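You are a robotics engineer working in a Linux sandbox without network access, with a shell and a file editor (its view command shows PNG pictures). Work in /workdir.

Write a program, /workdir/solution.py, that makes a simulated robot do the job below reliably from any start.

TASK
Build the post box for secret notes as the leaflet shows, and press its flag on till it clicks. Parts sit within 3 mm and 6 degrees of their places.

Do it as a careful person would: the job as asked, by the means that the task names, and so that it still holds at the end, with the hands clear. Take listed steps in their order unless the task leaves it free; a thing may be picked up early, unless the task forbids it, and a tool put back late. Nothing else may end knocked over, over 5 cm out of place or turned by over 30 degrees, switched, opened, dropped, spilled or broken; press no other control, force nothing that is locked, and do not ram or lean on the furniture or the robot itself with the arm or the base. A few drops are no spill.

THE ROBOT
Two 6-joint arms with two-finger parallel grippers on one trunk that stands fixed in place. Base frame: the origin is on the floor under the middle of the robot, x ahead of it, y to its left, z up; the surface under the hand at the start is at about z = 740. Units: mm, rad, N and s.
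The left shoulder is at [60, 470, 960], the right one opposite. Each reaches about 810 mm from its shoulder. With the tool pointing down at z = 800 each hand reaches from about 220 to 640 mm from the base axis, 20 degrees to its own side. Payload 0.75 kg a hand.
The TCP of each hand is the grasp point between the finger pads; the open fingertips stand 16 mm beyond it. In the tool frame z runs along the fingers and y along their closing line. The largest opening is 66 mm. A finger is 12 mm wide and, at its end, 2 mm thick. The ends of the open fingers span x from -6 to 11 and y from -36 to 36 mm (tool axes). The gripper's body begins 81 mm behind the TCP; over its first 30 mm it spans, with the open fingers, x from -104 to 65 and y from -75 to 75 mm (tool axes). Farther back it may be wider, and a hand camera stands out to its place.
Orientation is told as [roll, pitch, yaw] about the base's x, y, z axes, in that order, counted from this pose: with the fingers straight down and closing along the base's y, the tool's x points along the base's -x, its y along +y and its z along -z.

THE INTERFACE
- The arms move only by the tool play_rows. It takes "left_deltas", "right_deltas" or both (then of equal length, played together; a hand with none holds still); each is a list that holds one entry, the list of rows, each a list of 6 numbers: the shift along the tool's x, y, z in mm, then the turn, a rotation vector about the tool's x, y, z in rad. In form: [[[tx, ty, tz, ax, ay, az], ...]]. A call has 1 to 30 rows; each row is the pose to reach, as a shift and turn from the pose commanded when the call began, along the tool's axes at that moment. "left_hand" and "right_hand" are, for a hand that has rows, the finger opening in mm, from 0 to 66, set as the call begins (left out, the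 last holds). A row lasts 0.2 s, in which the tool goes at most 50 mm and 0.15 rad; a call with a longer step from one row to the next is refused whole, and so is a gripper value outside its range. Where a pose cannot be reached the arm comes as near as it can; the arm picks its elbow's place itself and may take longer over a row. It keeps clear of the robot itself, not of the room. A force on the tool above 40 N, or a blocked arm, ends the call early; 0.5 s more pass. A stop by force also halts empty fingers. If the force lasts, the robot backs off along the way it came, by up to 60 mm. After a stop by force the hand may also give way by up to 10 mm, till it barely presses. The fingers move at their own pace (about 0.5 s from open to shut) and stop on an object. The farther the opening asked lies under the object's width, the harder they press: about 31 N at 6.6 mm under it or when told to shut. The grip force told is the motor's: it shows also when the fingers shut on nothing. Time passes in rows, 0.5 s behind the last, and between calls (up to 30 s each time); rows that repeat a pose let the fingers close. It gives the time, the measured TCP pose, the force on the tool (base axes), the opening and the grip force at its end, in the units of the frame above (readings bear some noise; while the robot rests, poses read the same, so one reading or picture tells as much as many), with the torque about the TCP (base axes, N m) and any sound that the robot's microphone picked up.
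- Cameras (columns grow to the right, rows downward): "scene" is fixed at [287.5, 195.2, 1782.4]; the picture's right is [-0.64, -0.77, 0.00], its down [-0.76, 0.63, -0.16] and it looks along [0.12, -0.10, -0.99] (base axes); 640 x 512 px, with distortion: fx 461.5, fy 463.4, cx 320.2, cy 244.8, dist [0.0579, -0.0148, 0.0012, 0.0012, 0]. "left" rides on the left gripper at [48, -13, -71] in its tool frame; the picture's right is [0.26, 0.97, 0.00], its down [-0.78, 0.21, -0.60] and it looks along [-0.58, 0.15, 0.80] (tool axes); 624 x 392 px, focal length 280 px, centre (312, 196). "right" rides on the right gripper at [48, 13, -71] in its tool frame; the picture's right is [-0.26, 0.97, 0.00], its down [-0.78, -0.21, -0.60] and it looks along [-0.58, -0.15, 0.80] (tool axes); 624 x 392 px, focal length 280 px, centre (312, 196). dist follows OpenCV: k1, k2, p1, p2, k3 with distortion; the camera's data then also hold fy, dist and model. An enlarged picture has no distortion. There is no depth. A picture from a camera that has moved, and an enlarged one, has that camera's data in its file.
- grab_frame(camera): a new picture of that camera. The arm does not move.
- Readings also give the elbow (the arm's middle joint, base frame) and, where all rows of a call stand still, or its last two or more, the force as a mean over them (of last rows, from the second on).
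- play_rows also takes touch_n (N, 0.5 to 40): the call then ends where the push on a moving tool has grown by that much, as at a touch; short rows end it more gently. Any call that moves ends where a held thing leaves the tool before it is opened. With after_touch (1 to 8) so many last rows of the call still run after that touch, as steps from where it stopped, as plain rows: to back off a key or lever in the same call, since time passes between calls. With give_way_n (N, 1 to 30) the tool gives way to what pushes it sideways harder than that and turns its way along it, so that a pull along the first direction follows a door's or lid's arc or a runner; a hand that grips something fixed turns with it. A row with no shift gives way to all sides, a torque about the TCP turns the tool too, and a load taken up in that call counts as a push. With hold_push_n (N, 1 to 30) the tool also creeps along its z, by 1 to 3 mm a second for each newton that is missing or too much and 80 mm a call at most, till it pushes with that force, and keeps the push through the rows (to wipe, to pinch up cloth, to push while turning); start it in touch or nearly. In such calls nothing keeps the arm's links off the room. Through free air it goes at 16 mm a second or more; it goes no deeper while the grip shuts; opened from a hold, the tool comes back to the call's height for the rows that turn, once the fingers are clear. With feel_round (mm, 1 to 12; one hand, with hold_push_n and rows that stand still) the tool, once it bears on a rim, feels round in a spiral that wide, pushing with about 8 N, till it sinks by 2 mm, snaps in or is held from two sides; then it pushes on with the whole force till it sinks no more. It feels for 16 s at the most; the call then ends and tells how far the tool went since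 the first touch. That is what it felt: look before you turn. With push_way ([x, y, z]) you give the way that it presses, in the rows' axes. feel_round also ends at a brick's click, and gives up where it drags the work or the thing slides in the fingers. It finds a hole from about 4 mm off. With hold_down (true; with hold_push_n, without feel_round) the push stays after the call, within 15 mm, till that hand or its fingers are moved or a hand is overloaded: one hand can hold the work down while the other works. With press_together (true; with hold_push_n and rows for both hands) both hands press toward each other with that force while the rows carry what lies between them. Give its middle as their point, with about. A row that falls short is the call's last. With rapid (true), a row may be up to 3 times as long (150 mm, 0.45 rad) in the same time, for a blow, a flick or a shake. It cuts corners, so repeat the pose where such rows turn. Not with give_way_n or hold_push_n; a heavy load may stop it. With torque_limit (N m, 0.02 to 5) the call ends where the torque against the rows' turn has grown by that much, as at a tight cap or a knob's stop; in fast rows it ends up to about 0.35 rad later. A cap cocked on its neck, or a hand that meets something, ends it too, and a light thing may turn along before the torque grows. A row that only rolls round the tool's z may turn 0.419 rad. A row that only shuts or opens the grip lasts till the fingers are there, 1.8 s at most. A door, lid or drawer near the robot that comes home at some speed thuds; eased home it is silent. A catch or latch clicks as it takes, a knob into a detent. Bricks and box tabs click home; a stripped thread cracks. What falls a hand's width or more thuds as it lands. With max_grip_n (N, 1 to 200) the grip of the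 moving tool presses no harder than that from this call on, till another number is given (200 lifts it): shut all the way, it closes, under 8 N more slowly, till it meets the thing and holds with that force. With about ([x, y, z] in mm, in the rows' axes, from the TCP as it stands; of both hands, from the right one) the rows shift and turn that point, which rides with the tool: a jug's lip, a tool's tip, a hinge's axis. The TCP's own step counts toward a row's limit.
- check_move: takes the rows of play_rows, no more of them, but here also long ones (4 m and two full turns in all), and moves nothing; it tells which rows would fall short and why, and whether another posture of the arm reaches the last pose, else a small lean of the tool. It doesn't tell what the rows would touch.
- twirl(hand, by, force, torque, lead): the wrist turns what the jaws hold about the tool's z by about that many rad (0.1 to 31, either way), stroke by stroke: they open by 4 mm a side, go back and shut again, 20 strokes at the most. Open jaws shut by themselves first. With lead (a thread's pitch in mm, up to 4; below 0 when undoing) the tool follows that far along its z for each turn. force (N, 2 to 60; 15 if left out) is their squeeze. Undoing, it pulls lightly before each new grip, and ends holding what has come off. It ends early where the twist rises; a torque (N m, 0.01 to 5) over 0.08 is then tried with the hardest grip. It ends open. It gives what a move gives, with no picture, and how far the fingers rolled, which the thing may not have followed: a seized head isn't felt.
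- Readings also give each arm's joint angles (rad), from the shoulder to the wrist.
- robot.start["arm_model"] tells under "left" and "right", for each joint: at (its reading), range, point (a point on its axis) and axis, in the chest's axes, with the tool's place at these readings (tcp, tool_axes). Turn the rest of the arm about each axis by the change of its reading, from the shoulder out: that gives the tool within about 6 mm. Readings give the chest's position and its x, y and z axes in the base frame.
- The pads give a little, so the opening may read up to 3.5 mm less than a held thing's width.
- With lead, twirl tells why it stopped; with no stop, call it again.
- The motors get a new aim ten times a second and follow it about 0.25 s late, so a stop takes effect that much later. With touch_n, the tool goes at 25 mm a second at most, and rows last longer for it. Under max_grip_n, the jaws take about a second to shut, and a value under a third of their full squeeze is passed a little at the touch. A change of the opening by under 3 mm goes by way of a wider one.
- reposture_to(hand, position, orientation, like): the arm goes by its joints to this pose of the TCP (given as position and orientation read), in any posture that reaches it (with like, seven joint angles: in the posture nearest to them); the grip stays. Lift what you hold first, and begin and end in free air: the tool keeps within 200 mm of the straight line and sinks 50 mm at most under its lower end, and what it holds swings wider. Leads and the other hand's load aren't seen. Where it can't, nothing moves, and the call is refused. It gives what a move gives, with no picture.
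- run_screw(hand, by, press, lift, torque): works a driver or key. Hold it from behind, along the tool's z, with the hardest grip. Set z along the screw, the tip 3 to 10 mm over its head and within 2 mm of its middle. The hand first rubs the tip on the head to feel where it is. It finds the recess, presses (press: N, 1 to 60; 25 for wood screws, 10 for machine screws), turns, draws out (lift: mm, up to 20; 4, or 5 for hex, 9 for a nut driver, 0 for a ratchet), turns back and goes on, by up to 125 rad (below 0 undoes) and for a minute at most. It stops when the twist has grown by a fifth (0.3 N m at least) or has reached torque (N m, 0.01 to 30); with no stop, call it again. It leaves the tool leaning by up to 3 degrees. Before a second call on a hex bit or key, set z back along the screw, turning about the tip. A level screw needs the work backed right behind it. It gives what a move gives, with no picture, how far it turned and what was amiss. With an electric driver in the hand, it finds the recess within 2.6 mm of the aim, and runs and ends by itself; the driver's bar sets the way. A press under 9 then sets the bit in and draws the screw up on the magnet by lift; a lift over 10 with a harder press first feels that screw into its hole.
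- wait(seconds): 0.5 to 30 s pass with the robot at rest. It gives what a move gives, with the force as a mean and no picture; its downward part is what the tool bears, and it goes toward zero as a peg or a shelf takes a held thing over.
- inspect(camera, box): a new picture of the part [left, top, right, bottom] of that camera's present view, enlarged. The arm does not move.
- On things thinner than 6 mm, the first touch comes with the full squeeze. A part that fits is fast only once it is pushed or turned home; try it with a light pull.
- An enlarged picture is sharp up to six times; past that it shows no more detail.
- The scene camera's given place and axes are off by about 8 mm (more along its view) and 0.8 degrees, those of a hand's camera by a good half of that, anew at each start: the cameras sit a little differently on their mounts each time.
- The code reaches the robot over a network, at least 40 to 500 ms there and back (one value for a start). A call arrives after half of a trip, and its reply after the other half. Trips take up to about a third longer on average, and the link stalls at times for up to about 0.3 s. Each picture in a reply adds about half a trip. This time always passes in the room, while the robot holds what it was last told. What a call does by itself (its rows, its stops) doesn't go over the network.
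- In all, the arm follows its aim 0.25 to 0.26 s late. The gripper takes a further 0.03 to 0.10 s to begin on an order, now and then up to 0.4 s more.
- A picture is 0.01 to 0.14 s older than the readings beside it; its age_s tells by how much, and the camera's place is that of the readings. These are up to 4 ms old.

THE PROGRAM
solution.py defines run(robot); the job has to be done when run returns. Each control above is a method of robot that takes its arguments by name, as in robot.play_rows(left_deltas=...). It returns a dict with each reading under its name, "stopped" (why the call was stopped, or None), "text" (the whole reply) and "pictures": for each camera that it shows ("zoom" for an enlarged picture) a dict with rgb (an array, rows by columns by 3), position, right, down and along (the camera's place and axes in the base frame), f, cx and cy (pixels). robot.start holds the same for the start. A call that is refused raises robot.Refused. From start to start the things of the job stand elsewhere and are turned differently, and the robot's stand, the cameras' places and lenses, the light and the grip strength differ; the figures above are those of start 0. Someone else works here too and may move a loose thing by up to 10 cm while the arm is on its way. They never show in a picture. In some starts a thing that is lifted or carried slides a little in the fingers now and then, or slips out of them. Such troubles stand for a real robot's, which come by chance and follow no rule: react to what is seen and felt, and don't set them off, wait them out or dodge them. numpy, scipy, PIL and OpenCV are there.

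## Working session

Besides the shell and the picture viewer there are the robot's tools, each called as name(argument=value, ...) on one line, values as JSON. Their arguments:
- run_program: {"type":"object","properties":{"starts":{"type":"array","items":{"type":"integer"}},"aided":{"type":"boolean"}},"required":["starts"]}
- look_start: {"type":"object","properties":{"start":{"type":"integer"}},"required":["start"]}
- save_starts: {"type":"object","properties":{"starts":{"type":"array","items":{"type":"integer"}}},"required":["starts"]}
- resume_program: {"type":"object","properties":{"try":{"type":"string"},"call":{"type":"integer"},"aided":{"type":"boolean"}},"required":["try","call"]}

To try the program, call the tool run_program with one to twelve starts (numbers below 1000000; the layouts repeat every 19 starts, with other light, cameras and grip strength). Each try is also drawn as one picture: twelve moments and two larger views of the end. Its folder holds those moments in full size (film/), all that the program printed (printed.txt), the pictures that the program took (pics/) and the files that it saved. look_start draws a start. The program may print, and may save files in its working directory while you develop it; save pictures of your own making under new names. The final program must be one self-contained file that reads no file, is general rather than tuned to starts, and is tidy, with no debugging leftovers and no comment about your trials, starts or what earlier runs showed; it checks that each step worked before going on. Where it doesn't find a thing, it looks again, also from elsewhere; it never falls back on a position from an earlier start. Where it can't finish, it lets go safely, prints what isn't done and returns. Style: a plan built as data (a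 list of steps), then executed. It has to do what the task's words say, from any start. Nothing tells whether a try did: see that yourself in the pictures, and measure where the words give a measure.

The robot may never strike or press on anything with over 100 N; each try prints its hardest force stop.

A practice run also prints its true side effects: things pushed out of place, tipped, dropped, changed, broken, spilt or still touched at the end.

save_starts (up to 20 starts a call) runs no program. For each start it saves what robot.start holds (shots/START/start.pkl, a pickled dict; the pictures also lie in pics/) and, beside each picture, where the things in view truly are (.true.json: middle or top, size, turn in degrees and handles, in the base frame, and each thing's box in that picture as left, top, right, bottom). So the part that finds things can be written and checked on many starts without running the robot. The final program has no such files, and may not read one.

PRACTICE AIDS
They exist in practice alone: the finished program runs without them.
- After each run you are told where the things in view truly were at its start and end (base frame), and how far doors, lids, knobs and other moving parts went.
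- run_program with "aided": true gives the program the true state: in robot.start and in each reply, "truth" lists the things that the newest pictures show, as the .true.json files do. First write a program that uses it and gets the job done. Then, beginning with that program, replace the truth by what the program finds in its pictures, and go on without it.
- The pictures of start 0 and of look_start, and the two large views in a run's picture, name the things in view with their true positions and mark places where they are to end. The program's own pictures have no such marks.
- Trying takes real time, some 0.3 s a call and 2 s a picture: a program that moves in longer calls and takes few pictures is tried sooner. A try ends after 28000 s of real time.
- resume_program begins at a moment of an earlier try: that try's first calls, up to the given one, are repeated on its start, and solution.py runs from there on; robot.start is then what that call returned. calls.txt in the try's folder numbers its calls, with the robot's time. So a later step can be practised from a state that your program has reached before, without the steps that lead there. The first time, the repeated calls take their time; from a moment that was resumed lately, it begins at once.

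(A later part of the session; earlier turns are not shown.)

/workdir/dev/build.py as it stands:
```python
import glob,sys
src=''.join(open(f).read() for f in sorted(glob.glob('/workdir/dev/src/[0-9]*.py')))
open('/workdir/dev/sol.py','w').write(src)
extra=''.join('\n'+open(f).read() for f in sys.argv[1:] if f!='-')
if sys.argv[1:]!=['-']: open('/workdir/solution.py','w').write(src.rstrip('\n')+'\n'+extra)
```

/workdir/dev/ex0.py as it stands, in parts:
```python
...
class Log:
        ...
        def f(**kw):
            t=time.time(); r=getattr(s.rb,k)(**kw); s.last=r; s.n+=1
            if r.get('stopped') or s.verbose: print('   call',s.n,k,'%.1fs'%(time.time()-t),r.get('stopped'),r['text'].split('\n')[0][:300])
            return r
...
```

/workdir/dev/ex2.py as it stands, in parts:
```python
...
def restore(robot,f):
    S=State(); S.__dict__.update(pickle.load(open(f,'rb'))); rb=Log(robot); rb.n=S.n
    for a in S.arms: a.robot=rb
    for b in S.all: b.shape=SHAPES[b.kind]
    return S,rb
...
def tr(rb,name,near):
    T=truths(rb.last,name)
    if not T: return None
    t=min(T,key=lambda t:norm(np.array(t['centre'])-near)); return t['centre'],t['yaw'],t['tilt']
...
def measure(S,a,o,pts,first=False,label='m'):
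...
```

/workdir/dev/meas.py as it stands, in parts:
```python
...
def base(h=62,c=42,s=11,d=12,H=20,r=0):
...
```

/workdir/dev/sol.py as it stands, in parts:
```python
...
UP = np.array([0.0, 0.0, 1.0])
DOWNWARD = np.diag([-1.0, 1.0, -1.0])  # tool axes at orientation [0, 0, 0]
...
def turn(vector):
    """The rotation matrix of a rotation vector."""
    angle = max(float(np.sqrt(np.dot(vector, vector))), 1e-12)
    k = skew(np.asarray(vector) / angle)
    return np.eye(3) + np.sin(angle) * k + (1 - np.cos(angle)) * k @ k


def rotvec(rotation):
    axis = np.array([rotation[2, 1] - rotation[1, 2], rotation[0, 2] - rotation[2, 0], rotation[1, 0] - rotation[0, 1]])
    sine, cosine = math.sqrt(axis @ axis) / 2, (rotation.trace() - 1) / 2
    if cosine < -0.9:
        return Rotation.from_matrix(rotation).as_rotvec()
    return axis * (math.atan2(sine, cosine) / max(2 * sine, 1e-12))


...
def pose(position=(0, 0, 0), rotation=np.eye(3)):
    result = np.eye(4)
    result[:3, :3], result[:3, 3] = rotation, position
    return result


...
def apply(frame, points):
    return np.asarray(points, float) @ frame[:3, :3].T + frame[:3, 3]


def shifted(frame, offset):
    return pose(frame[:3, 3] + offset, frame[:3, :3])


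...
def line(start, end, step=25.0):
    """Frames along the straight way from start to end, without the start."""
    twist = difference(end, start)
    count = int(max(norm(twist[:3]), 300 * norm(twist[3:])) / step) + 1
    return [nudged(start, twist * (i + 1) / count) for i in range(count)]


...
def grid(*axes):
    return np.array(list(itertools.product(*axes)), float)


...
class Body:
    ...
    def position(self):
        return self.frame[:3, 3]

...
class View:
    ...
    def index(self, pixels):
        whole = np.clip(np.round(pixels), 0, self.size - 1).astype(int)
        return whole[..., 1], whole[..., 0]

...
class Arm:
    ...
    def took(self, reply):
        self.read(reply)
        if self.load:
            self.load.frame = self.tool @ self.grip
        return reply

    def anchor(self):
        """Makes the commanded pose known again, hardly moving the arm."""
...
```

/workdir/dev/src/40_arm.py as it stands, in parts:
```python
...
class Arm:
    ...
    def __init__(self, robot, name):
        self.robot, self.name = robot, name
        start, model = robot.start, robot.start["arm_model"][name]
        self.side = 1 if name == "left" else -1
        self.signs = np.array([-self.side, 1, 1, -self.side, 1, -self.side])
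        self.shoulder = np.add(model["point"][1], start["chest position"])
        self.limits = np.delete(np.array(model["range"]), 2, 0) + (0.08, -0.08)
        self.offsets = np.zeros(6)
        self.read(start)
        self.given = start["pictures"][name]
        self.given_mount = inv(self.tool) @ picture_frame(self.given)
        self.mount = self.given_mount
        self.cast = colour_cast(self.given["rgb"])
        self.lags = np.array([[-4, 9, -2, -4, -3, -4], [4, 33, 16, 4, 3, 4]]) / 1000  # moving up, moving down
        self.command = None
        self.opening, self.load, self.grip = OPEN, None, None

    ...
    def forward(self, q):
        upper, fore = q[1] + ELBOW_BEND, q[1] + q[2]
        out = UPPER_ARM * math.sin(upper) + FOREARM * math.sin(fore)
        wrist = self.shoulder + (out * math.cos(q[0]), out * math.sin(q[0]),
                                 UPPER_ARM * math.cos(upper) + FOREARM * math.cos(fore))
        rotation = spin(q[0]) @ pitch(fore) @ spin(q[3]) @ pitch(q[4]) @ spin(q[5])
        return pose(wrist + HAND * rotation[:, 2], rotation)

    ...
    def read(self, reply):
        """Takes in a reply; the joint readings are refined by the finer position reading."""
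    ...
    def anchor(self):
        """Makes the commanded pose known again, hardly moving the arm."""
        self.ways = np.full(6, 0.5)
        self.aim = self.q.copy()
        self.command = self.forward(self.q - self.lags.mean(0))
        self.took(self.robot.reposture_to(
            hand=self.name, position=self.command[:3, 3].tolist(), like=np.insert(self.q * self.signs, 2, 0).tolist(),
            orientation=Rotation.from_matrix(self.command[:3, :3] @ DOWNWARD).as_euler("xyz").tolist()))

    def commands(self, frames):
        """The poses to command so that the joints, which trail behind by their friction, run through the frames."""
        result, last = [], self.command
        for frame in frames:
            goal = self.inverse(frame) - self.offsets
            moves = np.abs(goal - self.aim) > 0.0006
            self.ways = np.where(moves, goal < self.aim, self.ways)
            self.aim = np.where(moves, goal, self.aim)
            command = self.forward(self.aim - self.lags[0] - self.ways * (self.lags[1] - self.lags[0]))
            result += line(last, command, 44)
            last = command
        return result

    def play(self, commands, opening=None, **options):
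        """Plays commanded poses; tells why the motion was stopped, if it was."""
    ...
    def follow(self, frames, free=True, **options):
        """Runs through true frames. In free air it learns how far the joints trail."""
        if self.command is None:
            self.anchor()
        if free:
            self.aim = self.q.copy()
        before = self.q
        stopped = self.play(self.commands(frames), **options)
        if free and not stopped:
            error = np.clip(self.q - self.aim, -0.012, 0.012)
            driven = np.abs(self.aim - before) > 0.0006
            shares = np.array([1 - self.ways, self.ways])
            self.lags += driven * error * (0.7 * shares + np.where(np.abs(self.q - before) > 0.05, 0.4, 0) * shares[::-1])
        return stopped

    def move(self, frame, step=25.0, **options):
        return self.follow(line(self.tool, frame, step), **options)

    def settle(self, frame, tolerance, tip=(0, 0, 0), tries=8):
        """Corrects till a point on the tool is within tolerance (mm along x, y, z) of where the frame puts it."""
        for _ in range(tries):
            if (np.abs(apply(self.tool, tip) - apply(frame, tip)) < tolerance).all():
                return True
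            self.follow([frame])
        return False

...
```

```bash
cd /workdir; python - <<'E'
s=open('dev/src/40_arm.py').read()
s=s.replace('''        self.lags = np.array([[-4, 9, -2, -4, -3, -4], [4, 33, 16, 4, 3, 4]]) / 1000  # moving up, moving down
''','''        self.sag = np.array([0, 22, 7, 0, 0, 0]) / 1000  # how far each joint rests from its command
        self.play_of = np.array([3.5, 12, 6, 3, 2, 4]) / 1000  # and how far friction holds it back
''')
s=s.replace("self.ways = np.full(6, 0.5)","self.ways = np.zeros(6)").replace("self.q - self.lags.mean(0)","self.q - self.sag")
a=s.index("            moves = np.abs(goal"); b=s.index("            result += line(last")
s=s[:a]+'''            self.ways = np.clip(self.ways + (goal - self.aim) / 0.004, -1, 1)
            self.aim = goal
            command = self.forward(goal - self.sag + self.ways * self.play_of)
'''+s[b:]
a=s.index("        if free:\n"); b=s.index("        return stopped\n\n    def move")
s=s[:a]+'''        if free:
            self.aim, self.ways = self.q, np.zeros(6)
        before = self.q
        stopped = self.play(self.commands(frames), **options)
        if free and not stopped:
            error = np.clip(self.q - self.aim, -0.015, 0.015)
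            self.sag = self.sag + error * np.where(np.abs(self.q - before) > 0.1, 0.5, 0.25)
            self.play_of = np.clip(self.play_of - 0.15 * error * self.ways, 0, 0.025)
'''+s[b:]
open('dev/src/40_arm.py','w').write(s)
E
cat > dev/ex4.py <<'E'
def run(robot):
    sys.stdout=open('log.txt','w',buffering=1)
    S,rb=restore(robot,'/workdir/runs/013_start6/ck_hover.pkl'); a,o=S.arms; p=a.load; seat=S.seat
    for x in S.arms: x.sag=x.lags.mean(0); x.play_of=np.array([3.5, 12, 6, 3, 2, 4]) / 1000
    A=np.array([-10,-10,0.])
    def at(e,depth,al,err=(0,0)):
        R=turn([al,-al,0]); return S.base.frame@seat@pose(np.array([-10.3+e+err[0],-10.3+e+err[1],14-depth])-R@A,R)@inv(a.grip)
    pts=lambda: np.vstack([apply(S.base.frame@seat,grid((-22,22),(-22,22),(14,))),apply(p.frame,grid((-10,10),(-10,10),(0,60)))])
    def rel():
        T=inv(S.base.frame@seat)@p.frame; return np.r_[apply(T,A)-(-10.3,-10.3,14),np.degrees(rotvec(T[:3,:3]))]
    rng=np.random.default_rng(0)
    a.move(shifted(a.tool,UP*8))
    for al in (.08,.08,.08,.08,.12,.12,.12,.12,.05,.05,.05):
        a.move(at(2.5,-7,al),8); a.settle(at(2.5,-7,al),(1.2,1.2,2),a.grip[:3,3],3); measure(S,a,o,pts()); err=rng.uniform(-1,1,2)
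        print('=== tilt',al,err,rel(),a.sag*1000,a.play_of*1000)
        a.follow([at(2.5,-4,al,err)]); print('  near',rel(),a.force)
        a.follow([at(2.5,d,al,err) for d in (-1,2,4)],free=False); print('  down',rel(),a.force)
        a.follow([at(e,4,al,err) for e in (1,-.5,-2,-3.5)],free=False); print('  slid',rel(),a.force,tr(rb,'box base',p.middle))
        a.follow([at(-3,4+3*k,al*(1-k),err) for k in (.25,.5,.75,1)],free=False); print('  upright',rel(),a.force,tr(rb,'box base',p.middle))
        a.follow([at(-2,d,0,err) for d in (9,11,13,15)],free=False); print('  pushed',rel(),a.force,tr(rb,'box base',p.middle),tr(rb,'grooved',p.middle))
        a.move(shifted(a.tool,UP*(7-rel()[2])),4); measure(S,a,o,pts(),True)
E
python dev/build.py dev/dbg.py dev/ex0.py dev/ex2.py dev/ex4.py
```

```text
(no output)
```

resume_program(try="runs/013_start6", call=88, aided=true)

```text
start 6: the program ran to its end; ended at 289 s after 126 calls; force stops 0; side effects: wj post is still touched; picture: runs/017_start6/film.png
truly, at the start (base frame, mm): post box base middle [423.0, 9.0, 750.0], turned 179.0 degrees; grooved post middle [280.0, 26.0, 785.0], turned -100.0 degrees; grooved post middle [384.0, 227.0, 785.0], turned -19.0 degrees; grooved post middle [504.0, 114.0, 785.0], turned -60.0 degrees; grooved post middle [349.0, 117.0, 785.0], turned 174.0 degrees; slotted wall middle [328.0, -205.0, 783.0], turned -90.0 degrees; plywood wall middle [404.0, -205.0, 783.0], turned -90.0 degrees; plywood wall middle [366.0, -205.0, 783.0], turned -90.0 degrees; plywood wall middle [442.0, -205.0, 783.0], turned -90.0 degrees; post box roof middle [488.0, 228.0, 765.0], turned 158.0 degrees; flag middle [297.0, -68.0, 769.0], turned 143.0 degrees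; stick-on wax seal middle [412.0, 405.0, 787.0], turned -90.0 degrees
truly, at the end (base frame, mm): post box base middle [422.0, 23.0, 750.0], turned 174.0 degrees; grooved post middle [475.0, 54.0, 818.0], turned 173.0 degrees; grooved post middle [384.0, 227.0, 785.0], turned -19.0 degrees; grooved post middle [504.0, 114.0, 785.0], turned -60.0 degrees; grooved post middle [349.0, 117.0, 785.0], turned 174.0 degrees; slotted wall middle [328.0, -205.0, 783.0], turned -90.0 degrees; plywood wall middle [404.0, -205.0, 783.0], turned -90.0 degrees; plywood wall middle [366.0, -205.0, 783.0], turned -90.0 degrees; plywood wall middle [442.0, -205.0, 783.0], turned -90.0 degrees; post box roof middle [488.0, 228.0, 765.0], turned 158.0 degrees; flag middle [297.0, -68.0, 769.0], turned 143.0 degrees; leaflet middle [745.0, -26.0, 873.0], turned -85.0 degrees; seal holder middle [443.0, 405.0, 762.0], turned -90.0 degrees; stick-on wax seal middle [412.0, 405.0, 787.0], turned -90.0 degrees
```

```bash
cd /workdir; cat runs/017*/log.txt
```

```text
 measure [0.7, 0.83, 0.72, 0.33] grip change [ 0.49 -0.32 -0.92 -0.2  -0.54 -0.16] base [422.21  13.61 740.83] 177.69
=== tilt 0.08 [ 0.27 -0.46] [ 3.42  3.11  9.17  5.27 -4.05  1.22] [-1.15 29.1   4.06  4.01  4.81  0.27] [ 3.82 14.27  2.66  3.25  1.74  3.81]
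  near [ 5.04  1.01  3.61  4.56 -4.62  0.26] [-5.9  5.4  0.7]
  down [ 2.44  2.37  1.07  4.73 -4.44 -0.22] [-7.6  6.1  8.2]
  slid [ 1.11  2.25  1.    4.9  -4.74 -0.7 ] [-4.2  1.1  5.1] ([420.0, 13.0, 750.0], 178.0, 0)
  upright [-0.89  2.87  2.18  1.04  0.18 -0.38] [ 1.4 -2.8  4.7] ([421.0, 13.0, 750.0], 177.0, 0)
  pushed [-2.19  4.31  1.99  1.05  0.79 -0.3 ] [-7.4  6.9 17. ] ([421.0, 13.0, 750.0], 177.0, 0) ([466.0, 48.0, 805.0], 177.0, 1)
 measure [0.69, 0.77, 0.71, 0.49] grip change [ 0.25 -0.7   1.96  0.44  0.47 -0.58] base [421.73  14.16 740.08] 177.35
 measure [0.71, 0.83, 0.66, 0.55] grip change [-0.07  0.15  0.29 -0.04  0.48 -0.35] base [422.13  13.56 740.85] 177.41
=== tilt 0.08 [-0.92 -0.97] [ 2.55  0.95  4.62  3.78 -4.74  0.24] [-1.29 27.26  6.56  4.55  4.49  0.19] [ 3.71 15.27  4.15  3.61  1.93  4.19]
  near [ 0.29  2.34  3.51  4.74 -4.58  0.14] [ 5.3 -4.7 -2. ]
  down [ 0.59  2.56 -1.39  5.06 -4.36  0.06] [ 0.2 -0.8  4.1]
  slid [ 0.81  2.3  -1.44  5.   -4.96 -0.47] [-6.7  3.8  2.9] ([421.0, 13.0, 750.0], 177.0, 0)
  upright [-1.91  1.93 -0.05  0.8   0.08 -0.49] [ 3.2 -4.9  2.1] ([421.0, 13.0, 750.0], 177.0, 0)
  pushed [-4.19  4.14 -0.27  1.24  0.93 -0.16] [-4.   3.9 13.4] ([421.0, 13.0, 750.0], 177.0, 0) ([469.0, 49.0, 805.0], 176.0, 0)
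 measure [0.73, 0.76, 0.72, 0.5] grip change [ 0.8  -0.24 -0.22  0.24  0.32 -0.1 ] base [422.63  13.77 740.63] 176.81
 measure [0.7, 0.82, 0.71, 0.45] grip change [-0.    0.16 -0.04 -0.25 -0.54 -0.12] base [422.72  14.18 740.77] 176.83
=== tilt 0.08 [0.63 0.83] [ 3.44  2.02  6.56  5.09 -4.5   0.23] [-1.14 25.26  9.31  3.42  1.4   0.44] [ 3.56 15.49  8.35  3.49  4.16  4.68]
  near [ 1.48  1.38  3.3   4.45 -4.77 -0.03] [-3.9  3.5  0.6]
  down [ 0.16  4.   -1.16  4.84 -4.08  0.15] [0.7 1.  5.9]
  slid [ 0.74  1.84 -1.49  4.66 -4.54 -0.41] [-6.4  3.4  0.4] ([421.0, 13.0, 750.0], 177.0, 0)
  upright [-1.3   1.6  -0.53  0.49  0.06 -0.19] [ 1.8 -2.9  2.5] ([422.0, 13.0, 750.0], 176.0, 0)
  pushed [-1.88  3.38 -1.01  0.84  0.64  0.06] [-5.3  4.  13.5] ([422.0, 13.0, 750.0], 176.0, 0) ([468.0, 49.0, 804.0], 175.0, 3)
 measure [0.72, 0.75, 0.69, 0.42] grip change [ 1.44 -0.13  1.21  0.1   1.09 -0.04] base [423.12  14.07 740.65] 176.19
 measure [0.7, 0.85, 0.73, 0.34] grip change [ 0.23 -0.1  -0.75 -0.09 -0.53 -0.08] base [421.59  14.75 741.  ] 176.24
=== tilt 0.08 [0.21 0.46] [ 2.01  3.25  8.73  5.12 -4.56 -0.01] [-0.85 26.17  5.99  2.58  5.51 -0.23] [ 4.54 15.28  6.36  3.29  1.69  5.92]
  near [-0.1   4.08  5.47  5.02 -4.    0.1 ] [-0.5  1.4  0.5]
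  down [ 1.65  2.21 -3.28  4.53 -4.38  0.12] [2.2 0.7 5.2]
  slid [ 0.14  1.68 -4.26  4.71 -4.52 -0.62] [-5.9  3.9  0.7] ([422.0, 13.0, 750.0], 176.0, 0)
  upright [-2.22  0.27 -6.03  0.46  0.12 -0.07] [ 5.8 -5.4 -0.1] ([423.0, 15.0, 750.0], 176.0, 0)
  pushed [ -2.78  -0.06 -10.35   0.31   0.35  -0.11] [-0.7  1.6  6.1] ([423.0, 15.0, 750.0], 175.0, 0) ([469.0, 51.0, 796.0], 175.0, 3)
 measure [0.68, 0.78, 0.68, 0.38] grip change [-0.16  0.48 -0.7  -0.32 -0.08 -0.05] base [423.71  17.11 740.57] 175.28
 measure [0.69, 0.84, 0.66, 0.4] grip change [ 0.16  0.05 -0.16  0.04  0.16  0.03] base [424.22  17.47 740.46] 175.29
=== tilt 0.12 [0.09 0.87] [ 2.66  1.9   5.59  6.62 -7.07 -0.04] [-0.45 26.32  7.26  3.4   0.89  0.09] [ 4.65 15.57  7.    3.67  1.95  6.08]
  near [ 1.8   3.43  3.99  6.99 -6.85  0.2 ] [ 4.3 -2.4 -1. ]
  down [ 1.31  3.44 -1.63  7.2  -6.76  0.08] [ 3.  -0.3  8.5]
  slid [ 0.98  3.81 -1.57  7.24 -7.25 -0.46] [-6.3  3.3  2.3] ([423.0, 16.0, 750.0], 175.0, 0)
  upright [-3.31  3.07  0.56  0.61  0.43 -0.24] [ 2.1 -2.2  2.6] ([423.0, 17.0, 750.0], 175.0, 0)
  pushed [-4.71  4.78  0.18  1.05  1.02  0.05] [ 0.5  0.  16.8] ([423.0, 17.0, 750.0], 175.0, 0) ([472.0, 49.0, 805.0], 174.0, 4)
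 measure [0.7, 0.78, 0.65, 0.34] grip change [ 0.57 -0.23  0.15  0.07  0.1  -0.2 ] base [423.62  17.23 740.25] 175.05
 measure [0.72, 0.84, 0.68, 0.32] grip change [ 0.14  0.07  0.09 -0.08 -0.   -0.  ] base [423.46  17.19 740.68] 175.16
=== tilt 0.12 [ 0.63 -0.99] [ 1.28  3.15  7.4   6.97 -6.72 -0.11] [-0.16 25.5   8.16  5.44 -0.15  0.22] [ 4.66 15.2   8.2   3.87  2.14  6.58]
  near [ 2.58  2.59  4.37  6.91 -6.86  0.06] [ 5.8 -4.9 -1.4]
  down [ 3.61  2.53 -2.29  7.25 -6.96 -0.12] [-3.2  3.6  4.2]
  slid [ 1.43 -0.21 -2.78  7.28 -7.09 -0.54] [-3.9  1.9  0.7] ([423.0, 17.0, 750.0], 175.0, 0)
  upright [-0.94 -1.56 -2.71  0.44 -0.21  0.21] [ 5.5 -4.4  1.5] ([424.0, 18.0, 750.0], 176.0, 0)
  pushed [-0.73 -1.7  -9.03  0.31  0.15  0.51] [-2.7  2.6  7.8] ([424.0, 19.0, 750.0], 175.0, 0) ([470.0, 54.0, 797.0], 174.0, 4)
 measure [0.68, 0.8, 0.55, 0.33] grip change [ 0.26  0.53 -0.33 -0.21 -0.56  0.12] base [423.95  19.81 740.23] 174.33
 measure [0.66, 0.85, 0.67, 0.31] grip change [-0.01 -0.14 -0.18  0.19 -0.06 -0.06] base [424.02  19.87 740.56] 174.38
=== tilt 0.12 [ 0.71 -0.93] [ 1.98  2.19  6.43  6.73 -7.2  -0.1 ] [-0.28 26.53  5.09  6.27  1.77 -1.1 ] [ 4.59 14.39 10.28  4.16  2.89  6.7 ]
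  near [ 3.92  1.73  1.01  6.95 -7.14 -0.17] [ 7.8 -5.2 -0.6]
  down [ 3.33  1.86 -3.22  7.29 -6.78  0.09] [ 5.  -1.4  7.5]
  slid [ 2.11  1.24 -3.14  7.2  -7.23 -0.47] [-6.7  4.4  0.1] ([423.0, 19.0, 750.0], 174.0, 0)
  upright [ 0.23 -0.37 -2.62  0.51 -0.1   0.04] [ 4.3 -4.5  1.4] ([424.0, 20.0, 750.0], 175.0, 0)
  pushed [-0.4   0.55 -6.25  0.55  0.26  0.27] [-3.   1.2  9.6] ([424.0, 20.0, 750.0], 175.0, 0) ([470.0, 53.0, 799.0], 174.0, 7)
 measure [0.71, 0.84, 0.63, 0.28] grip change [ 1.16  0.03  2.03 -0.24  0.09  0.08] base [424.05  21.28 740.52] 173.84
 measure [0.74, 0.83, 0.62, 0.3] grip change [ 0.06  0.08 -0.28 -0.13 -0.74  0.07] base [423.74  21.95 740.65] 173.99
=== tilt 0.12 [ 0.46 -0.65] [ 1.38  4.11  7.58  7.66 -6.7  -0.46] [-1.26 29.08 -0.21  5.91  6.26  0.76] [ 5.26 15.28  9.85  4.6   1.6   6.43]
  near [ 1.34  0.28  5.9   6.82 -6.75  0.18] [ 1.5 -0.8  1.6]
  down [ 2.65  0.07 -3.61  6.73 -7.01  0.4 ] [ 2.1 -0.8  4.7]
  slid [-0.32 -0.18 -3.11  6.84 -6.78 -0.43] [-6.5  3.5  1.5] ([423.0, 21.0, 750.0], 174.0, 0)
  upright [ 0.08  0.19 -3.82  0.28 -0.09 -0.21] [ 4.2 -4.7  1.2] ([423.0, 21.0, 750.0], 174.0, 0)
  pushed [ 0.17  1.79 -7.9   0.48  0.26 -0.09] [-4.8  4.8 10.4] ([423.0, 21.0, 750.0], 174.0, 0) ([469.0, 52.0, 799.0], 173.0, 9)
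 measure [0.73, 0.88, 0.6, 0.33] grip change [ 0.77  0.08  0.73 -0.03  0.66  0.11] base [423.14  23.98 739.7 ] 173.48
 measure [0.61, 0.81, 0.69, 0.29] grip change [-0.03 -0.09  0.39  0.08  0.18 -0.01] base [423.47  23.68 740.18] 173.62
=== tilt 0.05 [0.73 0.08] [ 2.14  2.34  4.16  2.9  -3.01 -0.09] [-0.11 31.04 -2.71  4.83  6.88  2.15] [ 5.25 15.73  9.32  3.99  1.95  6.5 ]
  near [ 2.43  0.21  3.82  2.64 -2.84  0.46] [ 7.5 -5.6 -2.2]
  down [ 4.92  0.78 -3.93  2.76 -2.9   0.43] [-1.3  2.7  3.1]
  slid [ 0.6  -0.96 -4.2   3.   -3.21 -0.33] [-8.4  4.8  1.2] ([422.0, 23.0, 750.0], 174.0, 0)
  upright [ 0.41 -1.13 -4.28  0.17 -0.09 -0.35] [ 3.5 -4.6  1.2] ([422.0, 23.0, 750.0], 174.0, 0)
  pushed [ 0.93  3.51 -6.6   0.65  0.42  0.  ] [-2.4  2.2  8.6] ([422.0, 23.0, 750.0], 174.0, 0) ([468.0, 53.0, 802.0], 172.0, 14)
 measure [0.65, 0.82, 0.5, 0.25] grip change [ 1.64  0.33  1.24 -0.31  0.4   0.13] base [423.03  23.95 740.35] 173.65
 measure [0.65, 0.84, 0.57, 0.3] grip change [ 0.27  0.15 -0.52  0.02  0.47  0.1 ] base [423.08  23.8  740.38] 173.68
=== tilt 0.05 [-0.4  -0.15] [ 2.13  0.96  8.16  2.48 -2.99 -0.08] [ 2.14 26.17  4.3   3.08  4.17  2.81] [ 5.38 15.04 12.43  3.91  3.32  6.04]
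  near [ 3.53  1.1   0.07  2.71 -2.96  0.08] [ 3.2 -2.4 -0.8]
  down [ 2.96  1.19 -5.21  2.72 -2.85  0.03] [ 1.  -0.6  0.3]
  slid [-2.46 -2.11 -4.25  3.   -3.02 -0.06] [-6.   4.2  0.3] ([422.0, 23.0, 750.0], 174.0, 0)
  upright [-3.48 -2.8  -3.5   0.27  0.11  0.23] [ 6.8 -4.9 -0.4] ([422.0, 23.0, 750.0], 174.0, 0)
  pushed [-3.33 -1.09 -4.38  0.33  0.58  0.07] [-4.3  4.5 11.6] ([422.0, 23.0, 750.0], 174.0, 0) ([472.0, 56.0, 806.0], 172.0, 16)
 measure [0.58, 0.86, 0.54, 0.25] grip change [ 1.2   0.49  0.21 -0.35 -0.01  0.28] base [423.1   23.76 740.12] 173.61
 measure [0.56, 0.8, 0.55, 0.3] grip change [-0.46  0.03 -0.66 -0.03 -0.12  0.24] base [423.1   23.8  740.37] 173.54
=== tilt 0.05 [-0.94 -0.75] [ 3.48  2.93  6.03  2.84 -2.77 -0.3 ] [ 1.01 27.77  5.99  4.44  2.29  2.07] [ 5.72 16.1   8.94  4.22  0.97  5.17]
  near [ 1.4   2.5   3.79  3.03 -2.87 -0.02] [-4.4  3.6 -0.5]
  down [ 2.27  1.55 -5.09  2.9  -3.    0.1 ] [-0.7 -0.1  0.4]
  slid [-2.04 -3.66 -3.69  2.81 -3.13  0.07] [-7.   5.3  0.2] ([422.0, 23.0, 750.0], 174.0, 0)
  upright [-3.9  -4.18 -3.63  0.26  0.01  0.17] [ 5.9 -4.6 -0.4] ([422.0, 23.0, 750.0], 174.0, 0)
  pushed [-4.41 -1.36 -4.14  0.47  0.71  0.28] [-3.3  4.  10.8] ([422.0, 23.0, 750.0], 174.0, 0) ([473.0, 55.0, 805.0], 173.0, 20)
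 measure [0.45, 0.88, 0.51, 0.23] grip change [ 0.58  0.07  0.37 -0.09  0.63  0.11] base [422.86  23.85 740.36] 173.84
```

```bash
cd /workdir; cat > dev/ex5.py <<'E'
def run(robot):
    sys.stdout=open('log.txt','w',buffering=1)
    S,rb=restore(robot,'/workdir/runs/013_start6/ck_hover.pkl'); a,o=S.arms; p=a.load
    for x in S.arms: x.sag=np.array([0,24,6,2,1,0])/1000; x.play_of=np.array([3.5, 12, 6, 3, 2, 4]) / 1000
    a.move(shifted(a.tool,UP*30)); a.anchor(); C=a.command; q0=a.q.copy()
    def series(tag,f,n=14):
        Q=[];P=[];F=[]
        for k in range(n):
            f(k); Q.append((a.q-q0)*1000); P.append(p.position.copy()); F.append(a.force)
        Q,P,F=map(np.array,(Q,P,F)); print(tag,'step rms q',np.diff(Q,axis=0)[2:].std(0),'tip',np.diff(P,axis=0)[2:].std(0),'F',np.diff(F,axis=0)[2:].std(0)); print('   elbow',Q[:,2].round(0),'\n   wrist',Q[:,4].round(0),'\n   Fx',F[:,0].round(0))
    series('0.001mm 1 row',lambda k:a.play([shifted(C,(0,0,.001*(k%2)))]))
    series('0.05mm 1 row',lambda k:a.play([shifted(C,(0,0,.05*(k%2)))]))
    series('0.3mm 1 row',lambda k:a.play([shifted(C,(0,0,.3*(k%2)))]))
    series('1mm out and back',lambda k:a.play([shifted(C,(0,0,1)),C]))
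    series('0.05mm 12 rows',lambda k:a.play([shifted(C,(0,0,.05*(i%2))) for i in range(1,13)]))
    series('1mm 12 rows',lambda k:a.play([shifted(C,(0,0,1*(i%2))) for i in range(1,13)]))
    def rep(k):
        c=shifted(C,(0,0,.3*(k%2))); a.took(rb.reposture_to(hand='left',position=c[:3,3].tolist(),orientation=Rotation.from_matrix(c[:3,:3]@DOWNWARD).as_euler('xyz').tolist())); a.command=c
    series('reposture',rep)
    series('touch',lambda k:a.play([shifted(C,(0,0,1)),C],touch_n=30))
    series('rapid',lambda k:a.play([shifted(C,(0,0,1)),C],rapid=True))
E
python dev/build.py dev/dbg.py dev/ex0.py dev/ex2.py dev/ex5.py
```

```text
(no output)
```

resume_program(try="runs/013_start6", call=88)

```text
start 6: the program ran to its end; ended at 340 s after 128 calls; force stops 0; side effects: wj post is still touched; picture: runs/018_start6/film.png
truly, at the start (base frame, mm): post box base middle [423.0, 9.0, 750.0], turned 179.0 degrees; grooved post middle [280.0, 26.0, 785.0], turned -100.0 degrees; grooved post middle [384.0, 227.0, 785.0], turned -19.0 degrees; grooved post middle [504.0, 114.0, 785.0], turned -60.0 degrees; grooved post middle [349.0, 117.0, 785.0], turned 174.0 degrees; slotted wall middle [328.0, -205.0, 783.0], turned -90.0 degrees; plywood wall middle [404.0, -205.0, 783.0], turned -90.0 degrees; plywood wall middle [366.0, -205.0, 783.0], turned -90.0 degrees; plywood wall middle [442.0, -205.0, 783.0], turned -90.0 degrees; post box roof middle [488.0, 228.0, 765.0], turned 158.0 degrees; flag middle [297.0, -68.0, 769.0], turned 143.0 degrees; stick-on wax seal middle [412.0, 405.0, 787.0], turned -90.0 degrees
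truly, at the end (base frame, mm): post box base middle [420.0, 13.0, 750.0], turned 178.0 degrees; grooved post middle [463.0, 52.0, 832.0], turned 178.0 degrees; grooved post middle [384.0, 227.0, 785.0], turned -19.0 degrees; grooved post middle [504.0, 114.0, 785.0], turned -60.0 degrees; grooved post middle [349.0, 117.0, 785.0], turned 174.0 degrees; slotted wall middle [328.0, -205.0, 783.0], turned -90.0 degrees; plywood wall middle [404.0, -205.0, 783.0], turned -90.0 degrees; plywood wall middle [366.0, -205.0, 783.0], turned -90.0 degrees; plywood wall middle [442.0, -205.0, 783.0], turned -90.0 degrees; post box roof middle [488.0, 228.0, 765.0], turned 158.0 degrees; flag middle [297.0, -68.0, 769.0], turned 143.0 degrees; leaflet middle [745.0, -26.0, 873.0], turned -85.0 degrees; stick-on wax seal middle [412.0, 405.0, 787.0], turned -90.0 degrees; seal holder middle [443.0, 405.0, 762.0], turned -90.0 degrees
```

```bash
cd /workdir; cat runs/018*/log.txt
```

```text
0.001mm 1 row step rms q [0.18 0.22 0.41 0.52 0.37 0.  ] tip [0.05 0.05 0.04] F [0.49 0.82 0.58]
   elbow [4. 4. 5. 6. 6. 7. 7. 7. 8. 8. 8. 8. 8. 8.] 
   wrist [-3. -3. -2. -3. -3. -3. -3. -3. -4. -4. -3. -4. -4. -4.] 
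   Fx [5. 5. 4. 4. 4. 3. 4. 4. 4. 3. 3. 3. 3. 3.]
0.05mm 1 row step rms q [0.07 0.13 0.17 0.02 0.17 0.  ] tip [0.07 0.01 0.05] F [0.68 0.8  0.66]
   elbow [ 9.  9. 10. 10. 10. 10. 11. 11. 11. 11. 11. 11. 11. 11.] 
   wrist [-3. -3. -3. -3. -3. -3. -3. -3. -3. -3. -3. -3. -3. -3.] 
   Fx [2. 3. 2. 3. 2. 3. 2. 2. 2. 2. 2. 2. 2. 2.]
0.3mm 1 row step rms q [0.1  0.15 0.29 0.04 0.52 0.57] tip [0.12 0.11 0.05] F [1.08 0.79 0.73]
   elbow [11. 11. 11. 11. 12. 11. 11. 11. 11. 11. 11. 11. 10. 11.] 
   wrist [-3. -3. -4. -4. -2. -2. -2. -2. -2. -2. -2. -3. -3. -3.] 
   Fx [ 2.  1.  2.  1. -2. -1. -0. -0.  0. -0.  1.  1.  1.  0.]
1mm out and back step rms q [0.05 0.23 2.59 1.14 4.21 0.57] tip [0.11 0.39 0.61] F [2.41 2.12 0.84]
   elbow [10. 11. 11. 11. 11. 11. 11. 11. 11.  2.  2.  1.  0. -2.] 
   wrist [-3. -3. -3. -3. -3. -3. -3. -3. -3. 12. 11. 11. 12. 14.] 
   Fx [-1.  3.  3.  2.  3.  2.  0.  2.  2. -4. -4. -4. -1. -4.]
0.05mm 12 rows step rms q [0.28 0.29 0.47 0.48 0.25 0.57] tip [0.05 0.08 0.1 ] F [0.75 0.82 0.5 ]
   elbow [ -4.  -5.  -7.  -7.  -8.  -8.  -8.  -9. -10. -10. -10. -10. -10. -12.] 
   wrist [13. 14. 14. 14. 14. 14. 14. 14. 15. 15. 14. 14. 14. 14.] 
   Fx [-4. -4. -2. -3. -1. -2. -1. -1. -2. -2. -1. -1. -2. -1.]
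1mm 12 rows step rms q [0.07 0.54 2.41 0.03 3.54 0.  ] tip [0.38 0.35 0.62] F [2.29 2.13 0.7 ]
   elbow [-11.  -8.  -7.  -8.  -7.  -7.  -5.  -2.  -2.  -3.  -4.  -8.  -3.  -3.] 
   wrist [10. 10. 11. 13. 11. 10. 14. 11. 12. 12. 11. 17. 10. 12.] 
   Fx [ 3.  2.  1.  0.  1.  1. -4. -2. -2.  1. -0. -2.  1.  1.]
reposture step rms q [0.03 0.08 0.12 0.01 0.17 0.  ] tip [0.03 0.01 0.04] F [0.62 0.6  0.48]
   elbow [-3. -3. -3. -3. -3. -3. -3. -3. -3. -3. -3. -3. -3. -3.] 
   wrist [12. 12. 12. 12. 12. 12. 12. 12. 12. 12. 12. 12. 12. 12.] 
   Fx [ 0.  0.  2.  0.  0.  1.  1.  0.  1.  1.  1.  0.  0. -0.]
touch step rms q [0.09 0.13 0.17 0.03 1.82 0.  ] tip [0.37 0.33 0.06] F [1.84 1.72 0.58]
   elbow [-3. -3. -3. -3. -4. -3. -3. -3. -3. -3. -4. -4. -3. -4.] 
   wrist [11. 11. 12.  9.  9.  9.  9.  9. 13. 12.  9.  9.  9. 11.] 
   Fx [-1. -2. -2.  1.  1.  1.  0. -0. -4. -0.  1. -0. -2. -2.]
rapid step rms q [0.29 0.3  0.49 0.1  1.37 0.  ] tip [0.35 0.2  0.1 ] F [1.95 1.72 0.92]
   elbow [-4. -4. -4. -4. -4. -4. -4. -5. -5. -5. -5. -4. -4. -4.] 
   wrist [11. 12. 12. 12. 12. 12. 12. 13. 12. 12.  9.  8.  8. 11.] 
   Fx [-1. -0.  0. -0.  1. -1. -2. -1. -1.  0.  4.  2.  1. -3.]
```

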